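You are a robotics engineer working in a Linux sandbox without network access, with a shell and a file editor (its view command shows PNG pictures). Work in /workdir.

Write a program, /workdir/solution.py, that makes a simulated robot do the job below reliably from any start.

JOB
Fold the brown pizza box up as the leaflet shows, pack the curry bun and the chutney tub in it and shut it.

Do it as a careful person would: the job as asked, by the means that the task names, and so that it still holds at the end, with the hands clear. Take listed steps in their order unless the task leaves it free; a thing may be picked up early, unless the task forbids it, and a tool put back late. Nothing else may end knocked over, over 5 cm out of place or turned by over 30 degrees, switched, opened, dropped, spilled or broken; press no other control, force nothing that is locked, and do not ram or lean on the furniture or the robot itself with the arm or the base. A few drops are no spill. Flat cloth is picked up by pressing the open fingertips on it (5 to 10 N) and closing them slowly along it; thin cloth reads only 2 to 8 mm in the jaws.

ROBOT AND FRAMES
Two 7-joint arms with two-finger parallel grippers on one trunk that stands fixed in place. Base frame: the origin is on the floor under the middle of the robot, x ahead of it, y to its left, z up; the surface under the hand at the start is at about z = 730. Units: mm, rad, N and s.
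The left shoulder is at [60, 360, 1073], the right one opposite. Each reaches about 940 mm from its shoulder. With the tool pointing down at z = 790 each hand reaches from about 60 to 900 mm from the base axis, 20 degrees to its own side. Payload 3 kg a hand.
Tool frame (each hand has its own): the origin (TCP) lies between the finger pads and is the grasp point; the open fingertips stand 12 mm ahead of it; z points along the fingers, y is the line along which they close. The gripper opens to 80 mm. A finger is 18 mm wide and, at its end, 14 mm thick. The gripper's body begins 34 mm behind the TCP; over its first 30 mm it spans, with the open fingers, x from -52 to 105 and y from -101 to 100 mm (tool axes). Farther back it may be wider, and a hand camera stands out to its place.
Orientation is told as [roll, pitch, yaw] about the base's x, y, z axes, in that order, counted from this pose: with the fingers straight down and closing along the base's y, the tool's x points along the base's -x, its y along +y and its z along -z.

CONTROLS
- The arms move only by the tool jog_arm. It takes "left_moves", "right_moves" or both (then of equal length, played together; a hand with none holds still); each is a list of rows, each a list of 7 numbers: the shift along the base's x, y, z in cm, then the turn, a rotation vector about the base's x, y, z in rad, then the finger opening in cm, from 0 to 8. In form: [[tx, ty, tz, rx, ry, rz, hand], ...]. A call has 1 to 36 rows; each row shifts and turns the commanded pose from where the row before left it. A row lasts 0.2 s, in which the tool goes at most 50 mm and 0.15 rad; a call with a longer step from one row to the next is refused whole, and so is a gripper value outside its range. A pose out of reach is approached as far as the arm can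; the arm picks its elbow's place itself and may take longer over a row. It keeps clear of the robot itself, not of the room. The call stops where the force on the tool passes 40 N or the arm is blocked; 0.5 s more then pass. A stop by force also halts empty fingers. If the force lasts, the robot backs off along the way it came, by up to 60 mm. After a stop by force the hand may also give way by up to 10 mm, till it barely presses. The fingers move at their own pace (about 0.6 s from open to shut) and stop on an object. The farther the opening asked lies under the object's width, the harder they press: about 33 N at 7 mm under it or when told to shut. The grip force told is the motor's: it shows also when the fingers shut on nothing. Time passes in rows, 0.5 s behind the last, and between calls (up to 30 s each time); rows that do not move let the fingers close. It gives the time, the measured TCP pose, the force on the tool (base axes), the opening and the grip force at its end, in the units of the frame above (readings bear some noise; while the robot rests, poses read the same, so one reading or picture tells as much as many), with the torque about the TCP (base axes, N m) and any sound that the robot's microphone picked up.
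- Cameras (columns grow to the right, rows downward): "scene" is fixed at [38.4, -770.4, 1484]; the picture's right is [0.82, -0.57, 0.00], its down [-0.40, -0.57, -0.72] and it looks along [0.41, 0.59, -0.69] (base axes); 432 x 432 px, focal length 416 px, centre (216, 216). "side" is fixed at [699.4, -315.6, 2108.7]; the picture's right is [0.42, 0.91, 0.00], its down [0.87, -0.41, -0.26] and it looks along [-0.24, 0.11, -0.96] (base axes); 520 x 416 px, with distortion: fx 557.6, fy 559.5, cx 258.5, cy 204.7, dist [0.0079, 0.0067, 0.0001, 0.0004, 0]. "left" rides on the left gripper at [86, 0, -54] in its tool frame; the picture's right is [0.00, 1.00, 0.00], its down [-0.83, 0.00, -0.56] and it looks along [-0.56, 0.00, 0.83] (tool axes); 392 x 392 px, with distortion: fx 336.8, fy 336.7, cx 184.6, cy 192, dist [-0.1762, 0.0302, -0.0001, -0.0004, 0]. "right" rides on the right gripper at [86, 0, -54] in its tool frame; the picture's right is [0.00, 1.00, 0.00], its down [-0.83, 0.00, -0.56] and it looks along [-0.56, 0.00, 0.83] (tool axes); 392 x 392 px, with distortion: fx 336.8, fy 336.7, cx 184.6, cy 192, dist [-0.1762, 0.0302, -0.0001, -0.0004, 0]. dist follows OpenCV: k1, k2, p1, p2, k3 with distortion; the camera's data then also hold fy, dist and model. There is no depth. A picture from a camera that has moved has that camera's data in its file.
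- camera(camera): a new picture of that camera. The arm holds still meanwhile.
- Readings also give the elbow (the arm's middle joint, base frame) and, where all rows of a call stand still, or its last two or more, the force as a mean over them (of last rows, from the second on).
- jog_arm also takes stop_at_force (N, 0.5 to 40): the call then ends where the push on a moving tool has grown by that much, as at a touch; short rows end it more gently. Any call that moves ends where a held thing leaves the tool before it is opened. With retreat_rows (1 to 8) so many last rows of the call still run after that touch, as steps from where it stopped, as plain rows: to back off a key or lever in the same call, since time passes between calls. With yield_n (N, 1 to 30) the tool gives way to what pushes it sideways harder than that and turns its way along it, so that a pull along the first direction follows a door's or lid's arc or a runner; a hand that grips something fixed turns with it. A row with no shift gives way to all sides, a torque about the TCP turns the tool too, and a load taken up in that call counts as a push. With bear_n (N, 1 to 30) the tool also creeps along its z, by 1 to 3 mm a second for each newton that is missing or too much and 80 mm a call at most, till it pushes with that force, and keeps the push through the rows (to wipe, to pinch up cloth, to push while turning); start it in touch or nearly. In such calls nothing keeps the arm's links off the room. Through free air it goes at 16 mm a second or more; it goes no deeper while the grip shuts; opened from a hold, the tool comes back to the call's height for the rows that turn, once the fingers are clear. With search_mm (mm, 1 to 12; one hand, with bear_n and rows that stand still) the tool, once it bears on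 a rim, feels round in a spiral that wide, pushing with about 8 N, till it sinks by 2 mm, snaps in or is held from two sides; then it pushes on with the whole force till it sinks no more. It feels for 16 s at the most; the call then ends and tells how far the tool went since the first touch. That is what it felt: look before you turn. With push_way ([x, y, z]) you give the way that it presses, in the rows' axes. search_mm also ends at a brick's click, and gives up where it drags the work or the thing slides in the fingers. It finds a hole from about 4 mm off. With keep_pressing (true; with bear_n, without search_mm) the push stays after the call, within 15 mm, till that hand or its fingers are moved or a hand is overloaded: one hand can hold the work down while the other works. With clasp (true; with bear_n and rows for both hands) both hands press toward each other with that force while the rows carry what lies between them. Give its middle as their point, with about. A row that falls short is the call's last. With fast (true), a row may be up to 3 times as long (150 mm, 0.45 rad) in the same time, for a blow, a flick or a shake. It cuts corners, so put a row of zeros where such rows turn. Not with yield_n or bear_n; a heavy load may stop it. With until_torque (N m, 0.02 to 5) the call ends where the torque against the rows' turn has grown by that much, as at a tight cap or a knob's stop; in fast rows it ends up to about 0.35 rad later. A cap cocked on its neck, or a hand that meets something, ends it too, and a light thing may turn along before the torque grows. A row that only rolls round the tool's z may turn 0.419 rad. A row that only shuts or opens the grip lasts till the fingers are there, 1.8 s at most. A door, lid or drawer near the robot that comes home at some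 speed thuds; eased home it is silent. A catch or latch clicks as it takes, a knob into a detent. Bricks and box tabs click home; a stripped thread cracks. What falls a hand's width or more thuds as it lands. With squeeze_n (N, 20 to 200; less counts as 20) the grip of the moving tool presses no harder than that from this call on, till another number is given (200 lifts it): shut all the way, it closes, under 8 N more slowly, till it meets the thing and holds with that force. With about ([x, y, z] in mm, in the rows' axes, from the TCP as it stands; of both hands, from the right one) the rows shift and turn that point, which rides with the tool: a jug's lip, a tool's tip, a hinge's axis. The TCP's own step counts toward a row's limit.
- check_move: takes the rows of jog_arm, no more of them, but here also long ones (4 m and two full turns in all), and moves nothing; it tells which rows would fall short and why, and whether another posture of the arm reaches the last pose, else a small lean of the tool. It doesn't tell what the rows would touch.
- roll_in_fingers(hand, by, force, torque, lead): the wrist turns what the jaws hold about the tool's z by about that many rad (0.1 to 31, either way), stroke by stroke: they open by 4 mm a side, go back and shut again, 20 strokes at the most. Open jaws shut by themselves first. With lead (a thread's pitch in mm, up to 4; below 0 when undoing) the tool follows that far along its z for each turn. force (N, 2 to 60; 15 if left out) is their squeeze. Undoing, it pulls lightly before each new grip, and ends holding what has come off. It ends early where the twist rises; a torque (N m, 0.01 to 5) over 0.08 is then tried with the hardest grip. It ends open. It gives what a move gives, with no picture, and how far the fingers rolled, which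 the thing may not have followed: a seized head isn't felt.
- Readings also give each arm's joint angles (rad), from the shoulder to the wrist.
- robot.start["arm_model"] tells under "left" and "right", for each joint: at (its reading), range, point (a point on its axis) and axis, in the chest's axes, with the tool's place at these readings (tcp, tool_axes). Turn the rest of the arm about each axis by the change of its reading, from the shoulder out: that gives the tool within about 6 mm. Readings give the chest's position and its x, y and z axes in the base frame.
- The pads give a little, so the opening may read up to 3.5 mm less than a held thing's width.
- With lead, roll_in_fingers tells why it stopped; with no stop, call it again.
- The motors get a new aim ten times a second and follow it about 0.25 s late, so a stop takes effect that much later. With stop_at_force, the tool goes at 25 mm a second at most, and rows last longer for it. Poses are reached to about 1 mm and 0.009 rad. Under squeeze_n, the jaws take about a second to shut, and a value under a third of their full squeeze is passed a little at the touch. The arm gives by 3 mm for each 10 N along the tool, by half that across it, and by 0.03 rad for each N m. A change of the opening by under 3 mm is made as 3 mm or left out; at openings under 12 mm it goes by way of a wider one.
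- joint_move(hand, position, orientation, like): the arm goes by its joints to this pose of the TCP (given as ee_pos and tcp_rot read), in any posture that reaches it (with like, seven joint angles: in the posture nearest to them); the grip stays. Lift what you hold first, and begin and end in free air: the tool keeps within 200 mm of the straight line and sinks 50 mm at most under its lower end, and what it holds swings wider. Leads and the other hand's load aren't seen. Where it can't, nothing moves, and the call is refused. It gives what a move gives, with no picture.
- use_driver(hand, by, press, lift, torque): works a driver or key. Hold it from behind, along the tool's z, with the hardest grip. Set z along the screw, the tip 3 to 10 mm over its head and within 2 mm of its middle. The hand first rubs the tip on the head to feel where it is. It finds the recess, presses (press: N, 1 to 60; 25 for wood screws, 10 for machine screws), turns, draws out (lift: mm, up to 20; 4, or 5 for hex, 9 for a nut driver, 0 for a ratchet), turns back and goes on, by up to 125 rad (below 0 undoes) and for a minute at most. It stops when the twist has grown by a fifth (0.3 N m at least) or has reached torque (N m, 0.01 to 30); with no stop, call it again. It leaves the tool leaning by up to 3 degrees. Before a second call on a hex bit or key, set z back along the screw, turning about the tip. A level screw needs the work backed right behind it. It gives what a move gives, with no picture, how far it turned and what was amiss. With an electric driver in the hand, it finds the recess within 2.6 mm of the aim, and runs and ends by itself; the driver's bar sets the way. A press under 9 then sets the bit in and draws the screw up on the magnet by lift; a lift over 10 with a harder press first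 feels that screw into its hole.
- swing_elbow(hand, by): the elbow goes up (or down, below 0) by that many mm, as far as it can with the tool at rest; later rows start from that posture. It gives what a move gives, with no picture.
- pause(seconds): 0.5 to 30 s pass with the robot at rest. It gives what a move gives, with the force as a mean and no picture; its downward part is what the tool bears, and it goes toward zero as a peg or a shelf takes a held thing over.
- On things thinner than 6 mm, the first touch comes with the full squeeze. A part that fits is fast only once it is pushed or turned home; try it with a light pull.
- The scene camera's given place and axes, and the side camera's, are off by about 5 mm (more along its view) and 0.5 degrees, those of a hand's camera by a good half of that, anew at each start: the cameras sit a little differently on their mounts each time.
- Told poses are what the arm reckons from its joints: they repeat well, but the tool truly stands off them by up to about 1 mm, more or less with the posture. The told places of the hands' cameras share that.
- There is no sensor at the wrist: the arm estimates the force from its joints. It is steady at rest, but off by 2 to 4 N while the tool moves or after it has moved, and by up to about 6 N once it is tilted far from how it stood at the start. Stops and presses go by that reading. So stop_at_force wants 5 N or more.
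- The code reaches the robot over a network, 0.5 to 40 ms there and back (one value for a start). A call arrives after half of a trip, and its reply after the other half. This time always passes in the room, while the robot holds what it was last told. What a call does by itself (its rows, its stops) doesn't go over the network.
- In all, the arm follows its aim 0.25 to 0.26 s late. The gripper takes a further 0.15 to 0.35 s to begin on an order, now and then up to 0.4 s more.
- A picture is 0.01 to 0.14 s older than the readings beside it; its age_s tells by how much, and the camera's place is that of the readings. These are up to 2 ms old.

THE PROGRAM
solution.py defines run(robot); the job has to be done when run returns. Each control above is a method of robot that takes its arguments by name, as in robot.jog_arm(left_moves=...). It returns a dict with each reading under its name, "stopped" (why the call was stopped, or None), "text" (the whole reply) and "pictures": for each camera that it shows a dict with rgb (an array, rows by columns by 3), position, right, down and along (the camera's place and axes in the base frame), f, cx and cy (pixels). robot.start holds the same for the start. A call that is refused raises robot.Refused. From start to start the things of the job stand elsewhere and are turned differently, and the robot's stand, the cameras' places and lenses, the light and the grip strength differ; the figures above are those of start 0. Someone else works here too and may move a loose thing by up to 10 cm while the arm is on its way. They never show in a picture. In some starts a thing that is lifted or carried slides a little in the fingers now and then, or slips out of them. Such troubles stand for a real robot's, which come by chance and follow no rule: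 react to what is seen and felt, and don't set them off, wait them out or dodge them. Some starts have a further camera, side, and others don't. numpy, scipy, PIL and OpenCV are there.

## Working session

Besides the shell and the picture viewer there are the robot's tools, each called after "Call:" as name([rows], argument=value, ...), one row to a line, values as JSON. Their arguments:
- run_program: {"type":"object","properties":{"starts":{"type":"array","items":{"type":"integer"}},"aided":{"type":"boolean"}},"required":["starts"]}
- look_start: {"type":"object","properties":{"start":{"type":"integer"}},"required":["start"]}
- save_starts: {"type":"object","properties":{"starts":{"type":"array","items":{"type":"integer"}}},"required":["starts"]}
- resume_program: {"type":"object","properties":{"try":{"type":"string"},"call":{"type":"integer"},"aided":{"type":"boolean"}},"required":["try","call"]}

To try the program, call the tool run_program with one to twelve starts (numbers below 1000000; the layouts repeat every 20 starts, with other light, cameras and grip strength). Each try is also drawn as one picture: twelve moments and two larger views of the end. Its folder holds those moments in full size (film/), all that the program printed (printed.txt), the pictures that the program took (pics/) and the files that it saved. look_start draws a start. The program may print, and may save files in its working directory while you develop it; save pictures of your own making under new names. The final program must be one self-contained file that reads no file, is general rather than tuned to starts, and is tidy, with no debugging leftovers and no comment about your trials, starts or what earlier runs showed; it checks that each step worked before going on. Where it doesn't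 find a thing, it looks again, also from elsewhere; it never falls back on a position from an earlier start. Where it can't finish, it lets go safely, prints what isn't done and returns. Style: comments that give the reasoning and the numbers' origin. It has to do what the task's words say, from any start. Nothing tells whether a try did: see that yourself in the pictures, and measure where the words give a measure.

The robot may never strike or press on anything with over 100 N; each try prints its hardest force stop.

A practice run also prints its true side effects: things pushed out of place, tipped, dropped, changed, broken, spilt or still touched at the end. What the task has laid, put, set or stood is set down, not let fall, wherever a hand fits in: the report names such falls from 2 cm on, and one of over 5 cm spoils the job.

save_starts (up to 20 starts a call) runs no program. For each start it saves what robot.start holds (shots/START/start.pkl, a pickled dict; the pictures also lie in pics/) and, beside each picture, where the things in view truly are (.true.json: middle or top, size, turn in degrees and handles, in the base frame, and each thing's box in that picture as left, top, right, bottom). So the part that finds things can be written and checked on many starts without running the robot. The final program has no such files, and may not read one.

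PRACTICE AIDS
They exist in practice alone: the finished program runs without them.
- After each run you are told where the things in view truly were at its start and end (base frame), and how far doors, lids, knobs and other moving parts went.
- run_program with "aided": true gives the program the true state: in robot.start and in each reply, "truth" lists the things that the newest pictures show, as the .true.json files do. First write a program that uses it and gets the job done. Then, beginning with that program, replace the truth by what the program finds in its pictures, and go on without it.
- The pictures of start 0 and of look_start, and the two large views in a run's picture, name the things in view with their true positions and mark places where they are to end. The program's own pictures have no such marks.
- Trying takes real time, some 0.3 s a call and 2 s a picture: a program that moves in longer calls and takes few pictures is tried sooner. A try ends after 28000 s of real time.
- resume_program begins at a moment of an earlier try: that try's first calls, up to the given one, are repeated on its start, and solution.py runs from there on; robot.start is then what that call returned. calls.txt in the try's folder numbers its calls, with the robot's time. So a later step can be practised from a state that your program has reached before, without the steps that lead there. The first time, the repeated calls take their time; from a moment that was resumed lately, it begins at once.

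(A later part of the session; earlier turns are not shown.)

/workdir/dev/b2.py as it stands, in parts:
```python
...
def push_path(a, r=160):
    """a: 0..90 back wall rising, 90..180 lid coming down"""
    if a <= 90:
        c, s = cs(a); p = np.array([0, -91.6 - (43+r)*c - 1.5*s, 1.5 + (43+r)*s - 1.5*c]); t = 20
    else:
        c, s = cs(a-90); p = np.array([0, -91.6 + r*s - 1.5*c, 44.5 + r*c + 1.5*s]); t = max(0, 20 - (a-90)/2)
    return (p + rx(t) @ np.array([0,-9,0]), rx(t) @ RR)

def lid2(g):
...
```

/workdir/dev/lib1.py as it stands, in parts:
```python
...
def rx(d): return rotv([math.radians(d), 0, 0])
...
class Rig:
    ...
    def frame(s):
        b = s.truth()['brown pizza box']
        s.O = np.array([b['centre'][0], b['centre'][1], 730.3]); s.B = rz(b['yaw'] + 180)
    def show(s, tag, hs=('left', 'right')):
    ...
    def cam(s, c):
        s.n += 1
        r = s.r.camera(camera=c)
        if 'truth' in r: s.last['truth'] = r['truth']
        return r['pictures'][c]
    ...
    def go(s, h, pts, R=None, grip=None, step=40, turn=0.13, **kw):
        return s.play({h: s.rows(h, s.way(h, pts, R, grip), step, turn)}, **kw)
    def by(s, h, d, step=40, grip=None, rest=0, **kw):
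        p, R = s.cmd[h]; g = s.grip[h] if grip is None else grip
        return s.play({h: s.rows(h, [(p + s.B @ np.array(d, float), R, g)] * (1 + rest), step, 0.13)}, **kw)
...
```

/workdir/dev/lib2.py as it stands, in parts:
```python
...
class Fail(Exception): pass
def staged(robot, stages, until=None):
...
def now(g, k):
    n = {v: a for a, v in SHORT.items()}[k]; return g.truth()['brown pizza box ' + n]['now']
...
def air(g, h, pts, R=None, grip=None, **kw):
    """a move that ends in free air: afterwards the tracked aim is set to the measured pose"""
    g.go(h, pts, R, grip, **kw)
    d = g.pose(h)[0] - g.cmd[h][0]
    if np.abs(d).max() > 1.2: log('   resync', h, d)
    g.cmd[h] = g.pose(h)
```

```bash
cd /workdir && ls && ls dev runs | head -80 && cat dev/lib1.py dev/lib2.py dev/mk.py
```

```text
dev
lg
pics
pv
runs
shots
solution.py
start0
tmp
dev:
b0.py
b1.py
b2.py
e1.py
e2.py
e3.py
e4.py
lib0.py
lib1.py
lib2.py
mk.py
p1.py
vis.py

runs:
002_start0
003_start0
004_start4
005_start4
006_start4
007_start4
008_start4
009_start4
010_start4
011_start4
012_start4
013_start4
014_start4
015_start4
016_start4
017_start4
018_start4
019_start4
020_start4
021_start4
022_start4
023_start4
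024_start4
025_start4
026_start4
027_start4
028_start4
029_start4
030_start4
031_start4
032_start4
033_start4
034_start4
035_start4
036_start4
037_start4
038_start4
import numpy as np, cv2, math, pickle
from scipy.spatial.transform import Rotation as Rot
R0 = np.diag([-1.0, 1.0, -1.0])
def rotv(v): return Rot.from_rotvec(np.asarray(v, float)).as_matrix()
def rz(d): return rotv([0, 0, math.radians(d)])
def rx(d): return rotv([math.radians(d), 0, 0])
def ry(d): return rotv([0, math.radians(d), 0])
def unit(v):
    v = np.asarray(v, float); return v / np.linalg.norm(v)
def tool_R(rpy): return Rot.from_euler('xyz', rpy).as_matrix() @ R0
LOG = open('log.txt', 'w', buffering=1)
def log(*a): print(*a, file=LOG)
np.set_printoptions(precision=1, suppress=True, linewidth=200)
SHORT = {'left side':'Ls','right side':'Rs','left front ear':'Lfe','right front ear':'Rfe','left back ear':'Lbe','right back ear':'Rbe','front wall':'fw','wall top':'wt','inner wall':'iw','back wall':'bw','lid':'lid','left lid wing':'Lw','right lid wing':'Rw','lid flap':'fl'}
class Rig:
    def __init__(s, robot):
        s.r = robot; s.last = robot.start; s.n = 0
        s.cmd = {}; s.grip = {}
        for h in ('left', 'right'):
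            s.cmd[h] = s.pose(h); s.grip[h] = min(80, robot.start[h + '_opening'])
        s.O = np.zeros(3); s.B = np.eye(3)
        if 'arm_model' in robot.start: s.arm = {h: Arm(robot.start, h) for h in ('left', 'right')}
    def pose(s, h):
        return np.array(s.last[h + '_ee_pos'], float), tool_R(s.last[h + '_tcp_rot'])
    def force(s, h): return s.B.T @ np.array(s.last[h + '_contact_force'])
    def tip(s, h):
        p, R = s.pose(h); return s.B.T @ (p + 12 * R[:, 2] - s.O)
    def truth(s):
        return {t['name']: t for t in s.last.get('truth', [])}
    def frame(s):
        b = s.truth()['brown pizza box']
        s.O = np.array([b['centre'][0], b['centre'][1], 730.3]); s.B = rz(b['yaw'] + 180)
    def show(s, tag, hs=('left', 'right')):
        T = s.truth(); out = f'[{s.n}] {tag}:'
        for h in hs: out += f' {h[0].upper()}{s.tip(h)} F{s.force(h)}'
        b = T.get('brown pizza box')
        if b:
            d = s.B.T @ (np.array(b['centre']) - s.O); dy = (b['yaw'] + 180 - math.degrees(math.atan2(s.B[1, 0], s.B[0, 0])) + 180) % 360 - 180
            if np.abs(d[:2]).max() > 1.5 or d[2] > 2 or abs(dy) > 0.6 or b['tilt']: out += f" box{d} {dy:.0f}/{b['tilt']}"
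        seen = s.__dict__.setdefault('seen', {})
        for k, v in SHORT.items():
            t = T.get('brown pizza box ' + k)
            if t and abs(t['now'] - seen.get(v, 0)) > 1.2: seen[v] = t['now']; out += f" {v}={t['now']:.0f}"
        if s.last['stopped']: out += ' STOP ' + s.last['stopped'][:70]
        for l in s.last.get('text', '').split('\n'):
            if l and not l.startswith(('left', 'right', 'chest', 'time', 'stop')): out += ' | ' + l[:80]
        log(out)
    def cam(s, c):
        s.n += 1
        r = s.r.camera(camera=c)
        if 'truth' in r: s.last['truth'] = r['truth']
        return r['pictures'][c]
    def rows(s, h, way, step, turn):
        p0, Ra = s.cmd[h]; out = []
        for p, R, g in way:
            rv = Rot.from_matrix(R @ Ra.T).as_rotvec()
            n = int(max(1, math.ceil(np.linalg.norm(p - p0) / step), math.ceil(np.linalg.norm(rv) / turn)))
            out += [[float(v) for v in list((p - p0) / n / 10) + list(rv / n) + [g / 10]]] * n
            p0, Ra = p, R
        return out
    def play(s, rows, **kw):
        n = max(len(r) for r in rows.values())
        for h in rows: rows[h] = rows[h] + [[0.0] * 6 + [rows[h][-1][6]]] * (n - len(rows[h]))
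        for i in range(0, n, 36):
            s.n += 1
            s.last = s.r.jog_arm(**{h + '_moves': r[i:i + 36] for h, r in rows.items()}, **kw)
            for h, r in rows.items():
                p, R = s.cmd[h]
                for row in r[i:i + 36]:
                    p = p + 10 * np.array(row[:3]); R = rotv(row[3:6]) @ R; s.grip[h] = row[6] * 10
                s.cmd[h] = (p, R)
                short = [k for k in s.last if k.startswith(h) and 'out of reach' in k]
                if short: log('!! short', h, s.last[short[0]][:150])
                if s.last['stopped'] or short: s.cmd[h] = s.pose(h)
            if s.last['stopped']:
                for h in s.cmd: s.cmd[h] = s.pose(h)
                if 'stop_at_force' not in kw: log('!! stop', s.last['stopped'][:90])
                break
        return s.last
    def way(s, h, pts, R=None, grip=None):
        """pts: fingertip middles in the box frame; R in the box frame."""
        g = s.grip[h] if grip is None else grip
        out = []
        for q in pts:
            Rq = R
            if len(q) == 2: q, Rq = q
            Rw = s.cmd[h][1] if Rq is None else s.B @ Rq
            out.append((s.O + s.B @ np.array(q, float) - 12 * Rw[:, 2], Rw, g))
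        return out
    def go(s, h, pts, R=None, grip=None, step=40, turn=0.13, **kw):
        return s.play({h: s.rows(h, s.way(h, pts, R, grip), step, turn)}, **kw)
    def by(s, h, d, step=40, grip=None, rest=0, **kw):
        p, R = s.cmd[h]; g = s.grip[h] if grip is None else grip
        return s.play({h: s.rows(h, [(p + s.B @ np.array(d, float), R, g)] * (1 + rest), step, 0.13)}, **kw)
    def ctip(s, h):
        p, R = s.cmd[h]; return s.B.T @ (p + 12 * R[:, 2] - s.O)
RR = rz(90) @ R0; RL = rz(-90) @ R0
def cs(a): return math.cos(math.radians(a)), math.sin(math.radians(a))
def save(g, name):
    pickle.dump({k: v for k, v in g.__dict__.items() if k not in ('r', 'last', 'arm')} | {'stage': name}, open(f'state_{name}.pkl', 'wb')); log('-- saved', name, g.n)
class Fail(Exception): pass
def staged(robot, stages, until=None):
    g = Rig(robot); on = STATE is None
    if STATE: g.__dict__.update(STATE); g.arm = {h: Arm(g.model, h) for h in ('left', 'right')}
    else: g.model = {'arm_model': robot.start['arm_model']}
    for f in stages:
        if on:
            try: f(g)
            except Fail as e: log('FAIL', f.__name__, e); break
            save(g, f.__name__)
            if f.__name__ == until: break
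        elif f.__name__ == STATE['stage']: on = True
    return g
def now(g, k):
    n = {v: a for a, v in SHORT.items()}[k]; return g.truth()['brown pizza box ' + n]['now']
def lag(g, h):
    return g.tip(h) - g.ctip(h)
class Arm:
    def __init__(s, start, h):
        m = start['arm_model'][h]; s.h = h; s.sg = 1 if h == 'left' else -1
        s.at = np.array(m['at']); s.rng = np.array(m['range']); s.pt = np.array(m['point']) + [0, 0, 1073.]
        s.ax = np.array([unit(a) for a in m['axis']]); s.tcp = np.array(m['tcp']) + [0, 0, 1073.]; s.R = np.array(m['tool_axes']).T
    def fk(s, q):
        R = np.eye(3); t = np.zeros(3); P = []; A = []
        for i in range(7):
            P.append(R @ s.pt[i] + t); A.append(R @ s.ax[i])
            Ri = rotv(s.ax[i] * (q[i] - s.at[i])); t = t + R @ (s.pt[i] - Ri @ s.pt[i]); R = R @ Ri
        return R @ s.tcp + t, R @ s.R, np.array(P), np.array(A)
    def swivel(s, q):
        P = s.fk(q)[2]; n = unit(P[5] - P[0]); up = unit(np.array([0, 0, 1.]) - n * n[2]); out = np.cross(up, n) * s.sg
        e = P[3] - P[0]; return math.degrees(math.atan2(e @ out, e @ up))
    def ik(s, p, R, sw, q0):
        from scipy.optimize import least_squares
        def res(q):
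            pp, RR_, _, _ = s.fk(q)
            return np.r_[pp - p, 300 * Rot.from_matrix(RR_ @ R.T).as_rotvec(), 2 * (s.swivel(q) - sw)]
        r = least_squares(res, np.clip(q0, s.rng[:, 0] + .06, s.rng[:, 1] - .06), bounds=(s.rng[:, 0] + .05, s.rng[:, 1] - .05))
        return r.x, np.abs(r.fun).max()
def rpy(R): return [float(v) for v in Rot.from_matrix(R @ R0.T).as_euler('xyz')]
def posture(g, h, q, R, sw):
    (p, Rw, _), = g.way(h, [q], R)
    like, err = g.arm[h].ik(p, Rw, sw, np.array(g.last[h + '_joint angles']))
    g.n += 1; g.last = g.r.joint_move(hand=h, position=[float(v) for v in p], orientation=rpy(Rw), like=[float(v) for v in like])
    g.cmd[h] = (p, Rw)
    log('posture', h, np.round(like, 2).tolist(), 'err %.1f' % err, g.last[h + '_joint angles'], g.last['stopped'])
def sw(g): return ' '.join('%s sw %.0f %s' % (h, g.arm[h].swivel(g.last[h + '_joint angles']), g.last[h + '_joint angles']) for h in g.arm)
def air(g, h, pts, R=None, grip=None, **kw):
    """a move that ends in free air: afterwards the tracked aim is set to the measured pose"""
    g.go(h, pts, R, grip, **kw)
    d = g.pose(h)[0] - g.cmd[h][0]
    if np.abs(d).max() > 1.2: log('   resync', h, d)
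    g.cmd[h] = g.pose(h)
"""mk.py body.py [run stage]: builds solution.py; with a run and a stage it embeds the state saved there."""
import sys, base64, glob, pickle
src = open('dev/lib1.py').read() + open('dev/lib2.py').read()
if len(sys.argv) > 2:
    d = glob.glob(f'runs/{sys.argv[2]}*')[0]
    b = open(f'{d}/state_{sys.argv[3]}.pkl', 'rb').read()
    print('resume', d[5:], 'call', pickle.loads(b)['n'])
    src += f'STATE = pickle.loads(__import__("base64").b64decode({base64.b64encode(b)!r}))\n'
else: src += 'STATE = None\n'
open('solution.py', 'w').write(src + open(sys.argv[1]).read())
```

```bash
cd /workdir && cat dev/b2.py
```

```text
def press(g, h, q, R, depth, grip=80):
    air(g, h, [(q[0], q[1], 12)], R, grip=grip, step=30)
    g.go(h, [(q[0], q[1], 4), (q[0], q[1], 3 - depth)], step=2.5)

def begin(g):
    g.frame()
    posture(g, 'right', (0,-120,150), RR, 55)
    posture(g, 'left', (0,150,150), RL, 35)
    g.cam('left'); g.cam('right')

def edge_path(a, L, pre, d):
    """finger's leading bottom corner, (out, up) from the hinge's foot"""
    c, s = cs(a)
    if a <= 90: return np.array([(L - pre)*c + 1.5*s, 1.5 + L*s - 1.5*c - d - pre*s*0.3])
    r = L - d
    return np.array([r*c + 1.5*s, 1.5 + r*s - 1.5*c])

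def pry(g, h, P, L, pre, R, grip):
    air(g, h, [P((L+7,8))], R, grip=grip, step=30); g.go(h, [P((L+6,-2))], step=2.5)
    dz = g.tip(h)[2] - P((0,0))[2]
    Q = lambda q: P(q) + [0, 0, dz]
    for k in range(3):
        g.go(h, [Q((L+6,0.8)), Q((L-3.5,0.8)), Q((L-3.5,-2.5)), Q((L-pre,-2.5))], step=3); g.show('bite %.1f' % dz, [h])
        g.go(h, [Q(edge_path(a,L,pre+a/20,2.5)) for a in range(6,49,7)], step=8); g.show('lift', [h])
        f = np.linalg.norm(g.force(h)); l = np.linalg.norm(lag(g, h))
        g.go(h, [Q((L+6,35)), Q((L+6,6))], step=15); g.show('rest f %.1f lag %.1f' % (f, l), [])
        if f > 3.5 and l > 1.5: break
        pre += 1
    else: raise Fail('pry')
    return Q

def sides(g):
    press(g, 'right', (0,-55), RR, 10); g.show('press')
    for sg, k in ((1,'Ls'),(-1,'Rs')):
        R = ry(2.5*sg) @ RL
        def P(q): return np.array([sg*(86.4 + q[0] - 39.5), 58, q[1] + 2.3])
        g.go('left', [P((55,80))], R, grip=80)
        P = pry(g, 'left', P, 43.4, 10, R, 80); g.frame()
        g.go('left', [P((48,2)), P((40,2))], step=10)
        g.go('left', [P(edge_path(a,43.4,5,10)) for a in range(20,91,10)] + [P(edge_path(a,43.4,0,10)) for a in (100,110,120,128)], step=6); g.show('over')
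        for i in range(2):
            g.frame()
            cyc = [P(edge_path(a,43.4,0,10)) for a in (95,65,50,65,95,120,128)]
            g.go('left', cyc*4, step=30); g.show('cycles')
        g.go('left', [P((5,34)), P((30,34)), P((30,80))], step=20); g.show('rest')

def ear(g, h, R, sg, e, top, lean=70, n=1):
    """sg: side, e: +1 front, -1 back"""
    c, s = cs(lean)
    def P(phi, r=36, gap=0):
        cp, sp = cs(phi)
        hinge = np.array([86.4 + 30*c/s, 88])
        d = np.array([-sp, cp]); nn = np.array([cp, sp])
        q = hinge + r*d + (14*abs(cp) + 9*abs(sp) + 1.5 + gap)*nn
        return np.array([sg*q[0], e*q[1], 24 + 8*sp*c/0.34])
    air(g, h, [P(0,gap=16)+[0,0,50]], R, grip=0)
    g.go(h, [P(0,gap=16)] + [P(a) for a in range(0, top+1, 15)], step=15); g.show(f'ear {top}', [h])
    if n > 1: g.go(h, [P(a) for a in (top-30, top-60, top-80, top-60, top-30, top)]*(n-1), step=30); g.show('cycles', [h])
    g.go(h, [P(a) for a in range(top-15, 44, -15)] + [P(45,gap=10), P(45,gap=10)+[0,0,40]], step=20); g.show('ear rest', [h])

def back_ears(g):
    g.frame()
    g.go('left', [(0,112,80)], RL); press(g, 'left', (0,112), RL, 8); g.show('left holds')
    g.go('right', [(0,-55,70),(0,-130,80)], RR)
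    ear(g, 'right', RR, 1, -1, 150, n=3); ear(g, 'right', RR, -1, -1, 150)

def RB(lean=15): return rx(lean) @ RR
def pinch_side(g, sg, v, depth):
    R = RB()
    air(g, 'right', [(sg*92,v,75),(sg*92,v,14)], R, grip=80, step=25)
    g.go('right', [(sg*92,v,9), (sg*86.4,v,9)], step=3)
    g.by('right', (0,0,0), grip=0, rest=4, squeeze_n=35); g.show('pinched %.1f' % g.last['right_opening'])
    if depth: g.by('right', (0,0,-depth), step=2); g.show('pressed', ['right'])

def front_ears(g):
    g.frame()
    g.go('left', [(0,112,70),(0,160,80)], RL)
    g.go('right', [(0,-120,150)], RR, grip=80); posture(g, 'right', (0,-80,150), RR, 55)
    press(g, 'right', (0,-55), RR, 8); g.frame()
    ear(g, 'left', RL, 1, 1, 105); ear(g, 'left', RL, -1, 1, 105)
    g.go('left', [(0,200,80)], RL); g.show('ears done')

def fw_lift(g):
    g.frame(); h = 'left'; L = 90.3
    def P(q): return np.array([0, 91.7 + q[0] + 9, q[1]])
    P = pry(g, h, P, L, 6, RL, 0)
    g.go(h, [P((L+6,2)), P((L-3,2))], step=10)
    g.go(h, [P(edge_path(a,L,3,15)) for a in range(20,91,10)], step=10); g.show('up 90', [h])
    g.go(h, [P(edge_path(a,L,3,15)) for a in (100,110)], step=10); g.show('up 110', [h])
    g.go(h, [P(edge_path(a,L,3,15)) for a in (90,70,50)] + [P((100,70))], step=20); g.show('rest')

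def prop(g):
    g.frame()
    g.go('right', [(0,-55,75)], RR, grip=80)
    pinch_side(g, 1, -65, 7)

def fw_up(g):
    g.frame()
    g.go('left', [(0,215,100)], R0, grip=30); air(g, 'left', [(0,215,45)])
    for q in ((140,50),(120,62),(100,72),(85,76),(74,71),(66,64),(61,57),(58,52)):
        g.go('left', [(0, q[0] + 29, q[1])], step=8); g.show(f'roof {q}', ['left'])

def unpinch(g):
    g.by('right', (0,0,7), step=3); g.by('right', (0,0,0), grip=80, rest=2); g.by('right', (0,0,60))

def side2(g):
    g.frame()
    unpinch(g); g.show('let go')
    pinch_side(g, -1, -65, 0)
    g.go('left', [(0, 83, 45)], step=4); g.show('roof down', ['left'])

def inner(g):
    for q in ((81,38),(80,30),(80,20),(80,10)):
        g.go('left', [(0,)+q], step=4)
    g.by('right', (0,0,0), grip=80, rest=2); g.by('right', (0,0,60)); g.show('let go')

def click(g):
    def sh(t):
        g.show(f'{t} {g.last["left_opening"]} {g.last["left_grip_force"]}', ['left'])
        return g.last["left_opening"] < 13
    g.go('left', [(0,80,4.5)], step=2); sh('low')
    for k in range(3):
        g.go('left', [(0,85,4.5)]*8, grip=0, squeeze_n=200, step=2)
        if sh('shut'): break
        g.by('left', (0,0,0), rest=12)
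        if sh('wait'): break
        g.by('left', (0,0,0), rest=2, grip=32); sh('open')
    log([l for l in g.last['text'].split('\n') if 'left_' not in l and 'right_' not in l and 'chest' not in l])
    g.by('left', (0,0,0), rest=5, grip=30); sh('open')

def seat(g):
    g.by('left', (0,0,60)); g.frame()
    air(g, 'left', [(0,88,56)], R0, grip=0)
    for w in (46,43,40):
        g.go('left', [(0,88,w)], step=2); g.show(f'seat {w}', ['left'])
    g.go('left', [(0,88,60)]); g.show('seated')

def slide(g):
    g.go('right', [(0,-200,150)], RR)
    air(g, 'left', [(0,88,60)]*3, R0, grip=40); g.go('left', [(0,88,25)], step=15)
    g.by('left', (0,0,0), grip=0, rest=4, squeeze_n=20)
    g.by('left', (0,80,0), step=15); g.show('slid', ['left']); g.frame()
    g.by('left', (0,0,0), grip=40, rest=2); g.by('left', (0,0,60)); g.frame(); g.show('free')

def earmax(g):
    g.go('left', [(0,200,150)], R0, grip=80); posture(g, 'left', (0,100,150), RL, 35)
    press(g, 'left', (0,60), RL, 5)
    posture(g, 'right', (60,-120,150), RR, 55)
    air(g, 'right', [(56,-112,70), (56,-112,20)], RR, grip=0)
    g.go('right', [(56,-90,20),(52,-70,20),(55,-55,20)], step=10); g.show('ear', ['right'])
    for u in (60,64,67,70,73):
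        g.go('right', [(u,-50,20)], step=3); g.show(f'ear {u}', ['right'])
    g.go('right', [(52,-55,20),(52,-75,20),(56,-112,20),(56,-112,70)], step=15); g.show('ear rest')

def overfold(g, h, P, L):
    g.go(h, [P((L+4,2)), P((L-3,2))], step=10)
    g.go(h, [P(edge_path(a,L,5,8)) for a in range(20,91,10)] + [P(edge_path(a,L,0,8)) for a in (100,110,120)], step=6); g.show('over 120', [h])
    for a in (135,150,165):
        g.go(h, [P(edge_path(a,L,0,8))], step=3); g.show(f'over {a}', [h])
        if np.linalg.norm(g.force(h)) > 14: break
    g.go(h, [P(edge_path(b,L,0,8)) for b in range(a-15,40,-15)] + [P((L,L)), P((L,70))], step=20); g.show('rest')

def hold(g, h, q, R, want=27):
    press(g, h, q, R, 8)
    for k in range(3):
        f = g.force(h)[2]
        if f > want - 2: break
        g.by(h, (0,0,-(want - f)/3), step=2.5)
    g.show('hold %.1f' % g.ctip(h)[2], [h])

def wing(g, h, sg, v, Rh):
    R = ry(2.5*sg) @ Rh
    def P(q): return np.array([sg*(81.8 + q[0] - 39.5), v, q[1] + 2.3])
    g.go(h, [P((42,70))], R, grip=80); g.cam(h)
    P = pry(g, h, P, 34, 9, R, 80); g.frame()
    overfold(g, h, P, 34)

def wing1(g):
    g.frame()
    g.go('right', [(0,-298,90)], RR, grip=80); hold(g, 'right', (0,-298), RR)
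    g.go('left', [(0,60,90),(0,-150,90)], RL); g.frame(); log(sw(g))
    wing(g, 'left', -1, -187, RL)

def wing2(g):
    g.go('left', [(0,-165,70)], RL); hold(g, 'left', (0,-165), RL)
    g.go('right', [(0,-298,70)], RR); g.frame()
    wing(g, 'right', 1, -278, RR)

def flap0(g):
    g.go('right', [(0,-361,70)], RR, grip=0)
    g.by('left', (0,0,20)); hold(g, 'left', (0,-185), RL); g.frame()

def flap(g):
    h = 'right'; L = 34.5; pre = 8
    for name, R, G, off in (('outer', R0, 0, (0,-14,0)), ('yaw60', rz(60) @ rx(2.5) @ R0, 80, rz(60) @ np.array([-9,39.5,2.3]) + [-20,0,0])):
        def P(q): return np.array([0, -307.5 - q[0], q[1]]) + off
        g.go(h, [P((L+20,50))], grip=G); g.go(h, [P((L+20,50))], R); g.frame()
        air(g, h, [P((L+7,8))], R, step=30)
        g.go(h, [P((L+7,2.5))], step=3); g.go(h, [P((L+7,-1.5))], step=0.8); g.show('touch ' + name, [h])
        if g.last['stopped']: raise Fail('stop')
        g.go(h, [P((L+7,0.8)), P((L-3.5,0.8)), P((L-3.5,-2.5)), P((L-pre,-2.5))], step=2); g.show('bite', [h])
        for a in (12,20,28,36,48):
            g.go(h, [P(edge_path(a,L,pre,2.5))]); g.show(f'a {a} {g.ctip(h)[1:]} fl {now(g,"fl")}', [h])
            if np.linalg.norm(g.force(h)) < 3: break
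        g.go(h, [P((L+6,25)), P((L+16,60))]); g.show('rest', []); log(now(g,'fl'))
        if now(g,'fl') > 8: break
    else: raise Fail('flap')
    def P(q): return np.array([0, -307.5 - q[0] - 9, q[1]])
    g.go(h, [P((L+16,60))], RR, grip=0); air(g, h, [P((L+6,8))]); g.frame()
    overfold(g, h, P, L)

def ear2(g):
    g.go('left', [(0,-185,70),(0,55,70)], RL); hold(g, 'left', (0,55), RL, 18); g.frame()
    g.go('right', [(0,-300,90)], RR, grip=0); posture(g, 'right', (0,-150,100), RR, 55)
    air(g, 'right', [(-56,-112,70), (-56,-112,20)], RR, grip=0)
    g.go('right', [(-56,-90,20),(-52,-70,20),(-55,-57,20),(-64,-55,20)], step=8); g.show('ear', ['right'])
    g.go('right', [(-52,-57,20),(-52,-75,20),(-56,-112,20),(-56,-112,70)], step=15); g.show('ear rest')

def lid1(g):
    g.frame(); h = 'right'; H = np.array([0,-91.6,1.5])
    def W(th, flex):
        F = H + rx(-th) @ np.array([0,-216,0]); R = rx(9 - th + flex)
        return (F + R @ np.array([0,0,14]), R @ R0)
    q, R = W(0,0)
    g.go(h, [q + [0,0,60]], RR, grip=40); air(g, h, [q + [0,0,50]], R); g.go(h, [q], R, step=15)
    g.by(h, (0,0,0), grip=0, rest=4, squeeze_n=25); g.show('pinch %.1f' % g.last['right_opening'], [h]); g.cam(h)
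    for a in ((5,10,15,20),(26,33,40),(47,54,60,65)):
        g.go(h, [W(t, t*0.5) for t in a], step=25); g.show(f'lift {a[-1]}', [h])
    g.go(h, [W(t, t*0.5*(t-28)/37) for t in (58,50,42,35,28)], step=25); g.show('back', [h])
    g.by(h, (0,0,0), grip=50, rest=2); g.by(h, g.B.T @ g.cmd[h][1][:,2] * -50); g.show('free', [h])

def push_path(a, r=160):
    """a: 0..90 back wall rising, 90..180 lid coming down"""
    if a <= 90:
        c, s = cs(a); p = np.array([0, -91.6 - (43+r)*c - 1.5*s, 1.5 + (43+r)*s - 1.5*c]); t = 20
    else:
        c, s = cs(a-90); p = np.array([0, -91.6 + r*s - 1.5*c, 44.5 + r*c + 1.5*s]); t = max(0, 20 - (a-90)/2)
    return (p + rx(t) @ np.array([0,-9,0]), rx(t) @ RR)

def lid2(g):
    g.frame(); h = 'right'; a = now(g,'bw') + now(g,'lid')
    q, R = push_path(a)
    g.go(h, [q + [0,-50,70]], R, grip=0); air(g, h, [q + [0,-40,0]], R)
    g.go(h, [push_path(t) for t in np.linspace(a+3,90,9)], step=25); g.show('90', [h])
    for t in (100,110,120):
        g.go(h, [push_path(t)], step=25); g.show(f'{t}', [h])
    g.go('left', [(0,55,60),(0,150,70)], RL); g.show('left off')

def lid3(g):
    g.frame(); h = 'right'
    for t in (130,140,150,157,163,168,172,176,180):
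        g.go(h, [push_path(t)], step=10); g.show(f'{t}', [h])
    g.cam('left')
    g.by(h, (0,0,60), step=10); g.show('off'); g.cam('left')

def run(robot):
    staged(robot, [flap, ear2, lid1, lid2, lid3])
```

```bash
cd /workdir && cat lg pv && cat runs/038_start4/log.txt | tail -30 && ls runs/038_start4 runs/038_start4/film runs/038_start4/pics | head -60
```

```text
#!/bin/bash
d=$(ls -d /workdir/runs/* | tail -1); echo $d; sed -E "s/ box\[[ 0.-]{0,2}[01]\.[0-9]? +-?[01]\.[0-9]? +0.7\] 17[67].0//; ${1:-}" $d/log.txt; grep -A12 Traceback $d/printed.txt
#!/usr/bin/env python3
"""pv [run] n [size]: the last n pictures of a run side by side in tmp/a.png"""
import sys,glob
from PIL import Image
a=sys.argv[1:]
d=sorted(glob.glob('/workdir/runs/*'))[-1]
if len(a[0])==3: d=glob.glob(f'/workdir/runs/{a[0]}*')[0]; a=a[1:]
n=int(a[0]); s=int(a[1]) if len(a)>1 else 560
fs=sorted(glob.glob(d+'/pics/*.png'))[-n:]
c=min(n,max(1,1700//s)); W=Image.new('RGB',(s*c,s*((n+c-1)//c)))
for i,f in enumerate(fs):
    im=Image.open(f); k=s/max(im.size)
    W.paste(im.resize((int(im.size[0]*k),int(im.size[1]*k)),Image.LANCZOS),((i%c)*s,(i//c)*s))
W.save('/workdir/tmp/a.png'); print([f.split('/')[-1] for f in fs])
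[213] free: R[   0.6 -262.2  164.5] F[ 0.7 -0.2 -0.6] bw=16 lid=-1
-- saved lid1 213
[216] 90: R[   0.1 -101.3  201.9] F[ 1.7 -1.2 -0.1] box[0.8 3.1 0.7] 0/0 bw=80 lid=11
[217] 100: R[  0.1 -74.4 199.7] F[-0.8 -2.3 -0.5] box[0.8 3.1 0.7] 0/0 bw=88
[218] 110: R[  0.1 -47.2 193.6] F[ 0.3 -0.9  0.9] box[0.8 3.1 0.7] 0/0 bw=91 lid=18
!! short right row 2 (row 2: the arm would meet the other arm; short by 13.0 mm and 0.035 rad)
[219] 120: R[  0.8 -36.3 189.1] F[  0.2 -12.    4.4] box[0.8 3.1 0.7] 0/0 lid=22 | the left wrist leant on something, up to 11 N
!! short left row 1 (row 1: the arm would meet the other arm; short by 28.0 mm and 0.0 rad)
[220] left off: L[ 1.7 56.2  2.9] F[-1.2 -2.7 10.2] R[  0.8 -36.4 188.8] F[  0.1 -10.    3.6] box[0.8 3.1 0.7] 0/0 | the left wrist leant on something, up to 11 N
-- saved lid2 220
!! short right row 1 (row 1: the arm would meet the other arm; short by 9.0 mm and 0.017 rad)
[221] 130: R[  0.  -39.4 188.8] F[  0.2 -10.    3.7] | the left wrist leant on something, up to 9 N
!! short right row 1 (row 1: the arm would meet the other arm; short by 9.0 mm and 0.017 rad)
[222] 140: R[  0.  -39.4 188.8] F[ 0.1 -9.8  3.6] | the left wrist leant on something, up to 9 N
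!! short right row 1 (row 1: the arm would meet the other arm; short by 9.0 mm and 0.017 rad)
[223] 150: R[  0.  -39.4 188.8] F[ 0.2 -9.8  3.6] | the left wrist leant on something, up to 9 N
!! short right row 1 (row 1: the arm would meet the other arm; short by 10.0 mm and 0.017 rad)
[224] 157: R[  0.  -39.4 188.8] F[ 0.2 -9.7  3.5] | the left wrist leant on something, up to 9 N
!! short right row 1 (row 1: the arm would meet the other arm; short by 10.0 mm and 0.017 rad)
[225] 163: R[  0.  -39.3 188.8] F[ 0.1 -9.7  3.6] | the left wrist leant on something, up to 9 N
!! short right row 1 (row 1: the arm would meet the other arm; short by 10.0 mm and 0.0 rad)
[226] 168: R[  0.  -39.3 188.8] F[ 0.2 -9.7  3.5] | the left wrist leant on something, up to 9 N
!! short right row 1 (row 1: the arm would meet the other arm; short by 10.0 mm and 0.0 rad)
[227] 172: R[ -0.1 -39.3 188.8] F[ 0.2 -9.7  3.5] | the left wrist leant on something, up to 9 N
!! short right row 1 (row 1: the arm would meet the other arm; short by 10.0 mm and 0.0 rad)
[228] 176: R[ -0.1 -39.3 188.8] F[ 0.2 -9.6  3.5] | the left wrist leant on something, up to 9 N
!! short right row 1 (row 1: the arm would meet the other arm; short by 10.0 mm and 0.0 rad)
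[229] 180: R[ -0.1 -39.3 188.8] F[ 0.2 -9.6  3.5] | the left wrist leant on something, up to 9 N
[231] off: L[ 0.6 53.1  2.9] F[0.4 3.4 9.7] R[ -0.3 -36.6 248.1] F[ 0.6 -0.4 -0.7] lid=8 fl=82 | the left wrist leant on something, up to 9 N
-- saved lid3 232
runs/038_start4:
calls.txt
film
film.png
log.txt
pics
printed.txt
solution.py
state_ear2.pkl
state_lid1.pkl
state_lid2.pkl
state_lid3.pkl

runs/038_start4/film:
00_320s.png
01_320s.png
02_339s.png
03_339s.png
04_357s.png
05_357s.png
06_376s.png
07_376s.png
08_397s.png
09_397s.png
10_404s.png
11_404s.png

runs/038_start4/pics:
259_right.json
259_right.png
284_left.json
284_left.png
286_left.json
286_left.png
```

View /workdir/start0/pics/000_scene.png

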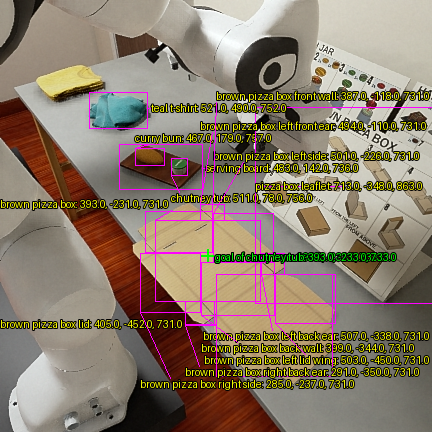

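```bash
cd /workdir && python3 - <<'E'
s=open('dev/b2.py').read()
i=s.index('def lid2(g)')
s=s[:i]+'''def lid2(g):
    g.frame(); h = 'right'; a = now(g,'bw') + now(g,'lid')
    g.go('left', [(0,55,70),(0,125,70)], RL); air(g, 'left', [(0,125,60)], rx(-25) @ RL, grip=0)
    g.go('left', [(0,104,25)], step=15); g.show('stop', ['left'])
    q, R = push_path(a, 110)
    g.go(h, [q + [0,-50,120]], R, grip=0); air(g, h, [q + [0,-40,0]], R)
    for a1 in (60,90,110,130,150):
        g.go(h, [push_path(t, 110) for t in np.linspace(a+3,a1,4)], step=25); g.show(f'{a1}'); a = a1
    g.cam('left')

def lid3(g):
    g.frame(); h = 'right'
    g.go('left', [(0,125,25),(0,125,58)]); g.go(h, [push_path(t,110) for t in (155,160,164)], step=10); g.show('164')
    for v in (105,98,92,88):
        g.go('left', [(0,v,58)], step=5); g.show(f'flap {v}', ['left'])
    g.cam('left')
    for t in (168,172):
        g.go(h, [push_path(t,110)], step=10); g.show(f'{t}')
    g.go('left', [(0,130,58)]); g.show('left off', [])
    for t in (176,180,182):
        g.go(h, [push_path(t,110)], step=10); g.show(f'{t}', [h])
    g.cam('left')
    g.by(h, (0,0,60), step=10); g.show('off'); g.cam('left')

def run(robot):
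    staged(robot, [flap, ear2, lid1, lid2, lid3])
'''
s=s.replace("t = 20\n","t = 30\n").replace("t = max(0, 20 - (a-90)/2)","t = 30 - (a-90)/6")
open('dev/b2.py','w').write(s)
E
python3 dev/mk.py dev/b2.py 038 lid1
```

```text
resume 038_start4 call 213
```

Call:
resume_program(try="038_start4", call=213, aided=true)

```text
start 4: the program ran to its end; ended at 415 s after 27 calls; force stops 0; side effects: none; picture: runs/039_start4/film.png
truly, at the start (base frame, mm): brown pizza box middle [441.0, -192.0, 731.0], turned 177.0 degrees; curry bun middle [603.0, 105.0, 757.0], turned 141.0 degrees; brown pizza box inside top [441.0, -194.0, 733.0], turned 177.0 degrees; chutney tub middle [672.0, 191.0, 756.0], turned 141.0 degrees; serving board middle [628.0, 136.0, 736.0], turned 141.0 degrees; pizza box leaflet middle [787.0, -308.0, 863.0], turned -98.0 degrees; brown pizza box left back ear middle [543.0, -310.0, 731.0], turned to 0.0 degrees (shut 90.0, open 0.0); brown pizza box left lid wing middle [528.0, -421.0, 731.0], turned to 0.0 degrees (shut 90.0, open 0.0); brown pizza box back wall middle [435.0, -305.0, 731.0], turned to -0.0 degrees (shut 90.0, open 0.0); brown pizza box lid middle [430.0, -413.0, 731.0], turned to 0.0 degrees (shut 90.0, open 0.0); brown pizza box left side middle [549.0, -198.0, 731.0], turned to 0.0 degrees (shut 90.0, open 0.0); brown pizza box inner wall middle [449.0, -30.0, 731.0], turned to 0.0 degrees (shut 90.0, open 0.0); brown pizza box left front ear middle [554.0, -82.0, 731.0], turned to -0.0 degrees (shut 90.0, open 0.0); brown pizza box wall top middle [448.0, -54.0, 731.0], turned to -0.0 degrees (shut 90.0, open 0.0); teal t-shirt middle [571.0, 490.0, 752.0], its own corners (two of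 the hem, then the upper outer ends) [[521.0, 467.0, 733.0], [576.0, 496.0, 732.0], [604.0, 428.0, 731.0], [528.0, 605.0, 731.0]], the middle of its top edge [617.0, 525.0, 732.0], 22% lying open; brown pizza box lid flap middle [424.0, -517.0, 731.0], turned to 0.0 degrees (shut 90.0, open 0.0)
truly, at the end (base frame, mm): brown pizza box middle [469.0, -121.0, 731.0], turned 176.0 degrees; curry bun middle [603.0, 105.0, 757.0], turned 141.0 degrees; brown pizza box inside top [469.0, -122.0, 733.0], turned 176.0 degrees; chutney tub middle [672.0, 191.0, 756.0], turned 141.0 degrees; brown pizza box wall top middle [476.0, -32.0, 775.0], turned to 81.0 degrees (shut 90.0, open 0.0); brown pizza box front wall middle [476.0, -29.0, 753.0], turned to 89.4 degrees (shut 90.0, open 0.0); brown pizza box inner wall middle [475.0, -36.0, 754.0], turned to 97.9 degrees (shut 90.0, open 0.0); brown pizza box right front ear middle [416.0, -28.0, 754.0], turned to 89.5 degrees (shut 90.0, open 0.0); brown pizza box left front ear middle [535.0, -37.0, 754.0], turned to 89.5 degrees (shut 90.0, open 0.0); brown pizza box left side middle [556.0, -127.0, 753.0], turned to 88.5 degrees (shut 90.0, open 0.0); brown pizza box right side middle [382.0, -114.0, 753.0], turned to 88.5 degrees (shut 90.0, open 0.0); brown pizza box left back ear middle [526.0, -210.0, 753.0], turned to 99.0 degrees (shut 90.0, open 0.0); brown pizza box right back ear middle [400.0, -206.0, 754.0], turned to 85.4 degrees (shut 90.0, open 0.0); serving board middle [628.0, 136.0, 736.0], turned 141.0 degrees; brown pizza box lid middle [453.0, -339.0, 758.0], turned to -2.5 degrees (shut 90.0, open 0.0); brown pizza box right lid wing middle [369.0, -332.0, 775.0], turned to 80.3 degrees (shut 90.0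, open 0.0)
truly, parts that move: brown pizza box left back ear turns from 90 (shut) to 0 (open) degrees: 0 at the start, 0 to 99 on the way, 99 at the end; brown pizza box left lid wing turns from 90 (shut) to 0 (open) degrees: 0 at the start, 0 to 77.4 on the way, 77.4 at the end; brown pizza box back wall turns from 90 (shut) to 0 (open) degrees: -0 at the start, -0.1 to 56.1 on the way, 13.5 at the end; brown pizza box lid turns from 90 (shut) to 0 (open) degrees: 0 at the start, -2.6 to 12.3 on the way, -2.5 at the end; brown pizza box left side turns from 90 (shut) to 0 (open) degrees: 0 at the start, 0 to 88.5 on the way, 88.5 at the end; brown pizza box inner wall turns from 90 (shut) to 0 (open) degrees: 0 at the start, 0 to 97.9 on the way, 97.9 at the end; brown pizza box left front ear turns from 90 (shut) to 0 (open) degrees: -0 at the start, -0 to 89.5 on the way, 89.5 at the end; brown pizza box wall top turns from 90 (shut) to 0 (open) degrees: -0 at the start, -0 to 81 on the way, 81 at the end
```

```bash
cd /workdir && ./lg; ./pv 4 420
```

```text
/workdir/runs/039_start4
[216] stop: L[ -0.3 103.6  24.1] F[ 0.5  0.4 -2.3]
[219] 60: L[  0.2 104.3  24.1] F[ 0.1  1.3 -1.7] R[   0.7 -177.7  129.3] F[-0.3 -0.4 -0.6] box[-0.2  3.   0.7] 0/0 bw=14
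[220] 90: L[  0.3 104.5  24.2] F[-0.7  1.3 -1.2] R[   0.2 -101.2  150.2] F[-0.8 -1.2 -0.6] box[-0.1  2.   0.7] 0/0
[221] 110: L[  0.2 104.4  24.2] F[-0.5  1.  -1.2] R[  0.2 -64.3 145.4] F[ 0.5  0.2 -1. ] box[-0.1  2.   0.7] 0/0
[222] 130: L[  0.2 104.4  24.1] F[-1.   0.5 -1.4] R[  0.4 -31.4 126.1] F[ 0.6 -1.   1.4] box[-0.1  2.   0.7] 0/0
[223] 150: L[  0.2 104.4  24.1] F[-0.8  0.2 -1.6] R[ 0.2 -6.5 98.3] F[-0.4 -0.6 -0.7] box[-0.1  2.   0.7] 0/0
-- saved lid2 224
[226] 164: L[ -0.3 125.1  57.1] F[-0.4  0.5 -1.5] R[ 0.3  4.  74.1] F[-0.5 -0.6 -0.1]
[227] flap 105: L[  0.4 105.5  56.9] F[ 0.5  0.6 -1.7]
[228] flap 98: L[ 0.8 97.8 57. ] F[-0.2  0.2 -1.3]
[229] flap 92: L[ 0.1 91.6 57. ] F[-0.   0.5 -1.1]
[230] flap 88: L[ 0.7 88.1 57.1] F[-0.5  0.1 -1.4]
[232] 168: L[ 0.8 88.1 57.2] F[-0.5  0.3 -1.4] R[ 0.3  6.1 67.5] F[-0.1 -1.4 -0.4]
[233] 172: L[ 0.8 88.2 57.2] F[-0.6  0.6 -1.1] R[ 0.3  7.2 59.6] F[-0.2 -0.2 -0.3]
[234] left off:
[235] 176: R[ 0.   9.3 51.7] F[ 0.5 -1.8  0. ]
[236] 180: R[ 0.2  9.2 44.3] F[ 0.2 -0.4  0.3]
[237] 182: R[ 0.2  9.4 40.8] F[-0.6 -0.   0.2]
[239] off: L[  0.5 129.7  57.3] F[-0.8 -0.1 -1.8] R[ -0.1   9.1 101. ] F[ 0.1 -0.7 -0.7]
-- saved lid3 240
['279_left.png', '287_left.png', '294_left.png', '296_left.png']
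```

```bash
cd /workdir && python3 - <<'E'
s=open('dev/b2.py').read()
s=s.replace("q, R = push_path(a, 110)\n    g.go(h, [q + [0,-50,120]], R, grip=0)","q, R = push_path(a)\n    g.go(h, [q + [0,-50,70]], R, grip=0)")
s=s.replace("g.go(h, [push_path(t, 110) for t in np.linspace(a+3,a1,4)]","g.go(h, [push_path(t, np.interp(t,(60,110),(160,110))) for t in np.linspace(a+3,a1,4)]")
s=s.replace("g.show(f'{a1}'); a = a1","g.show(f'{a1}', [h]); a = a1\n    if now(g,'lid') < 30: raise Fail('lid')")
open('dev/b2.py','w').write(s)
E
python3 dev/mk.py dev/b2.py 038 lid1
```

```text
resume 038_start4 call 213
```

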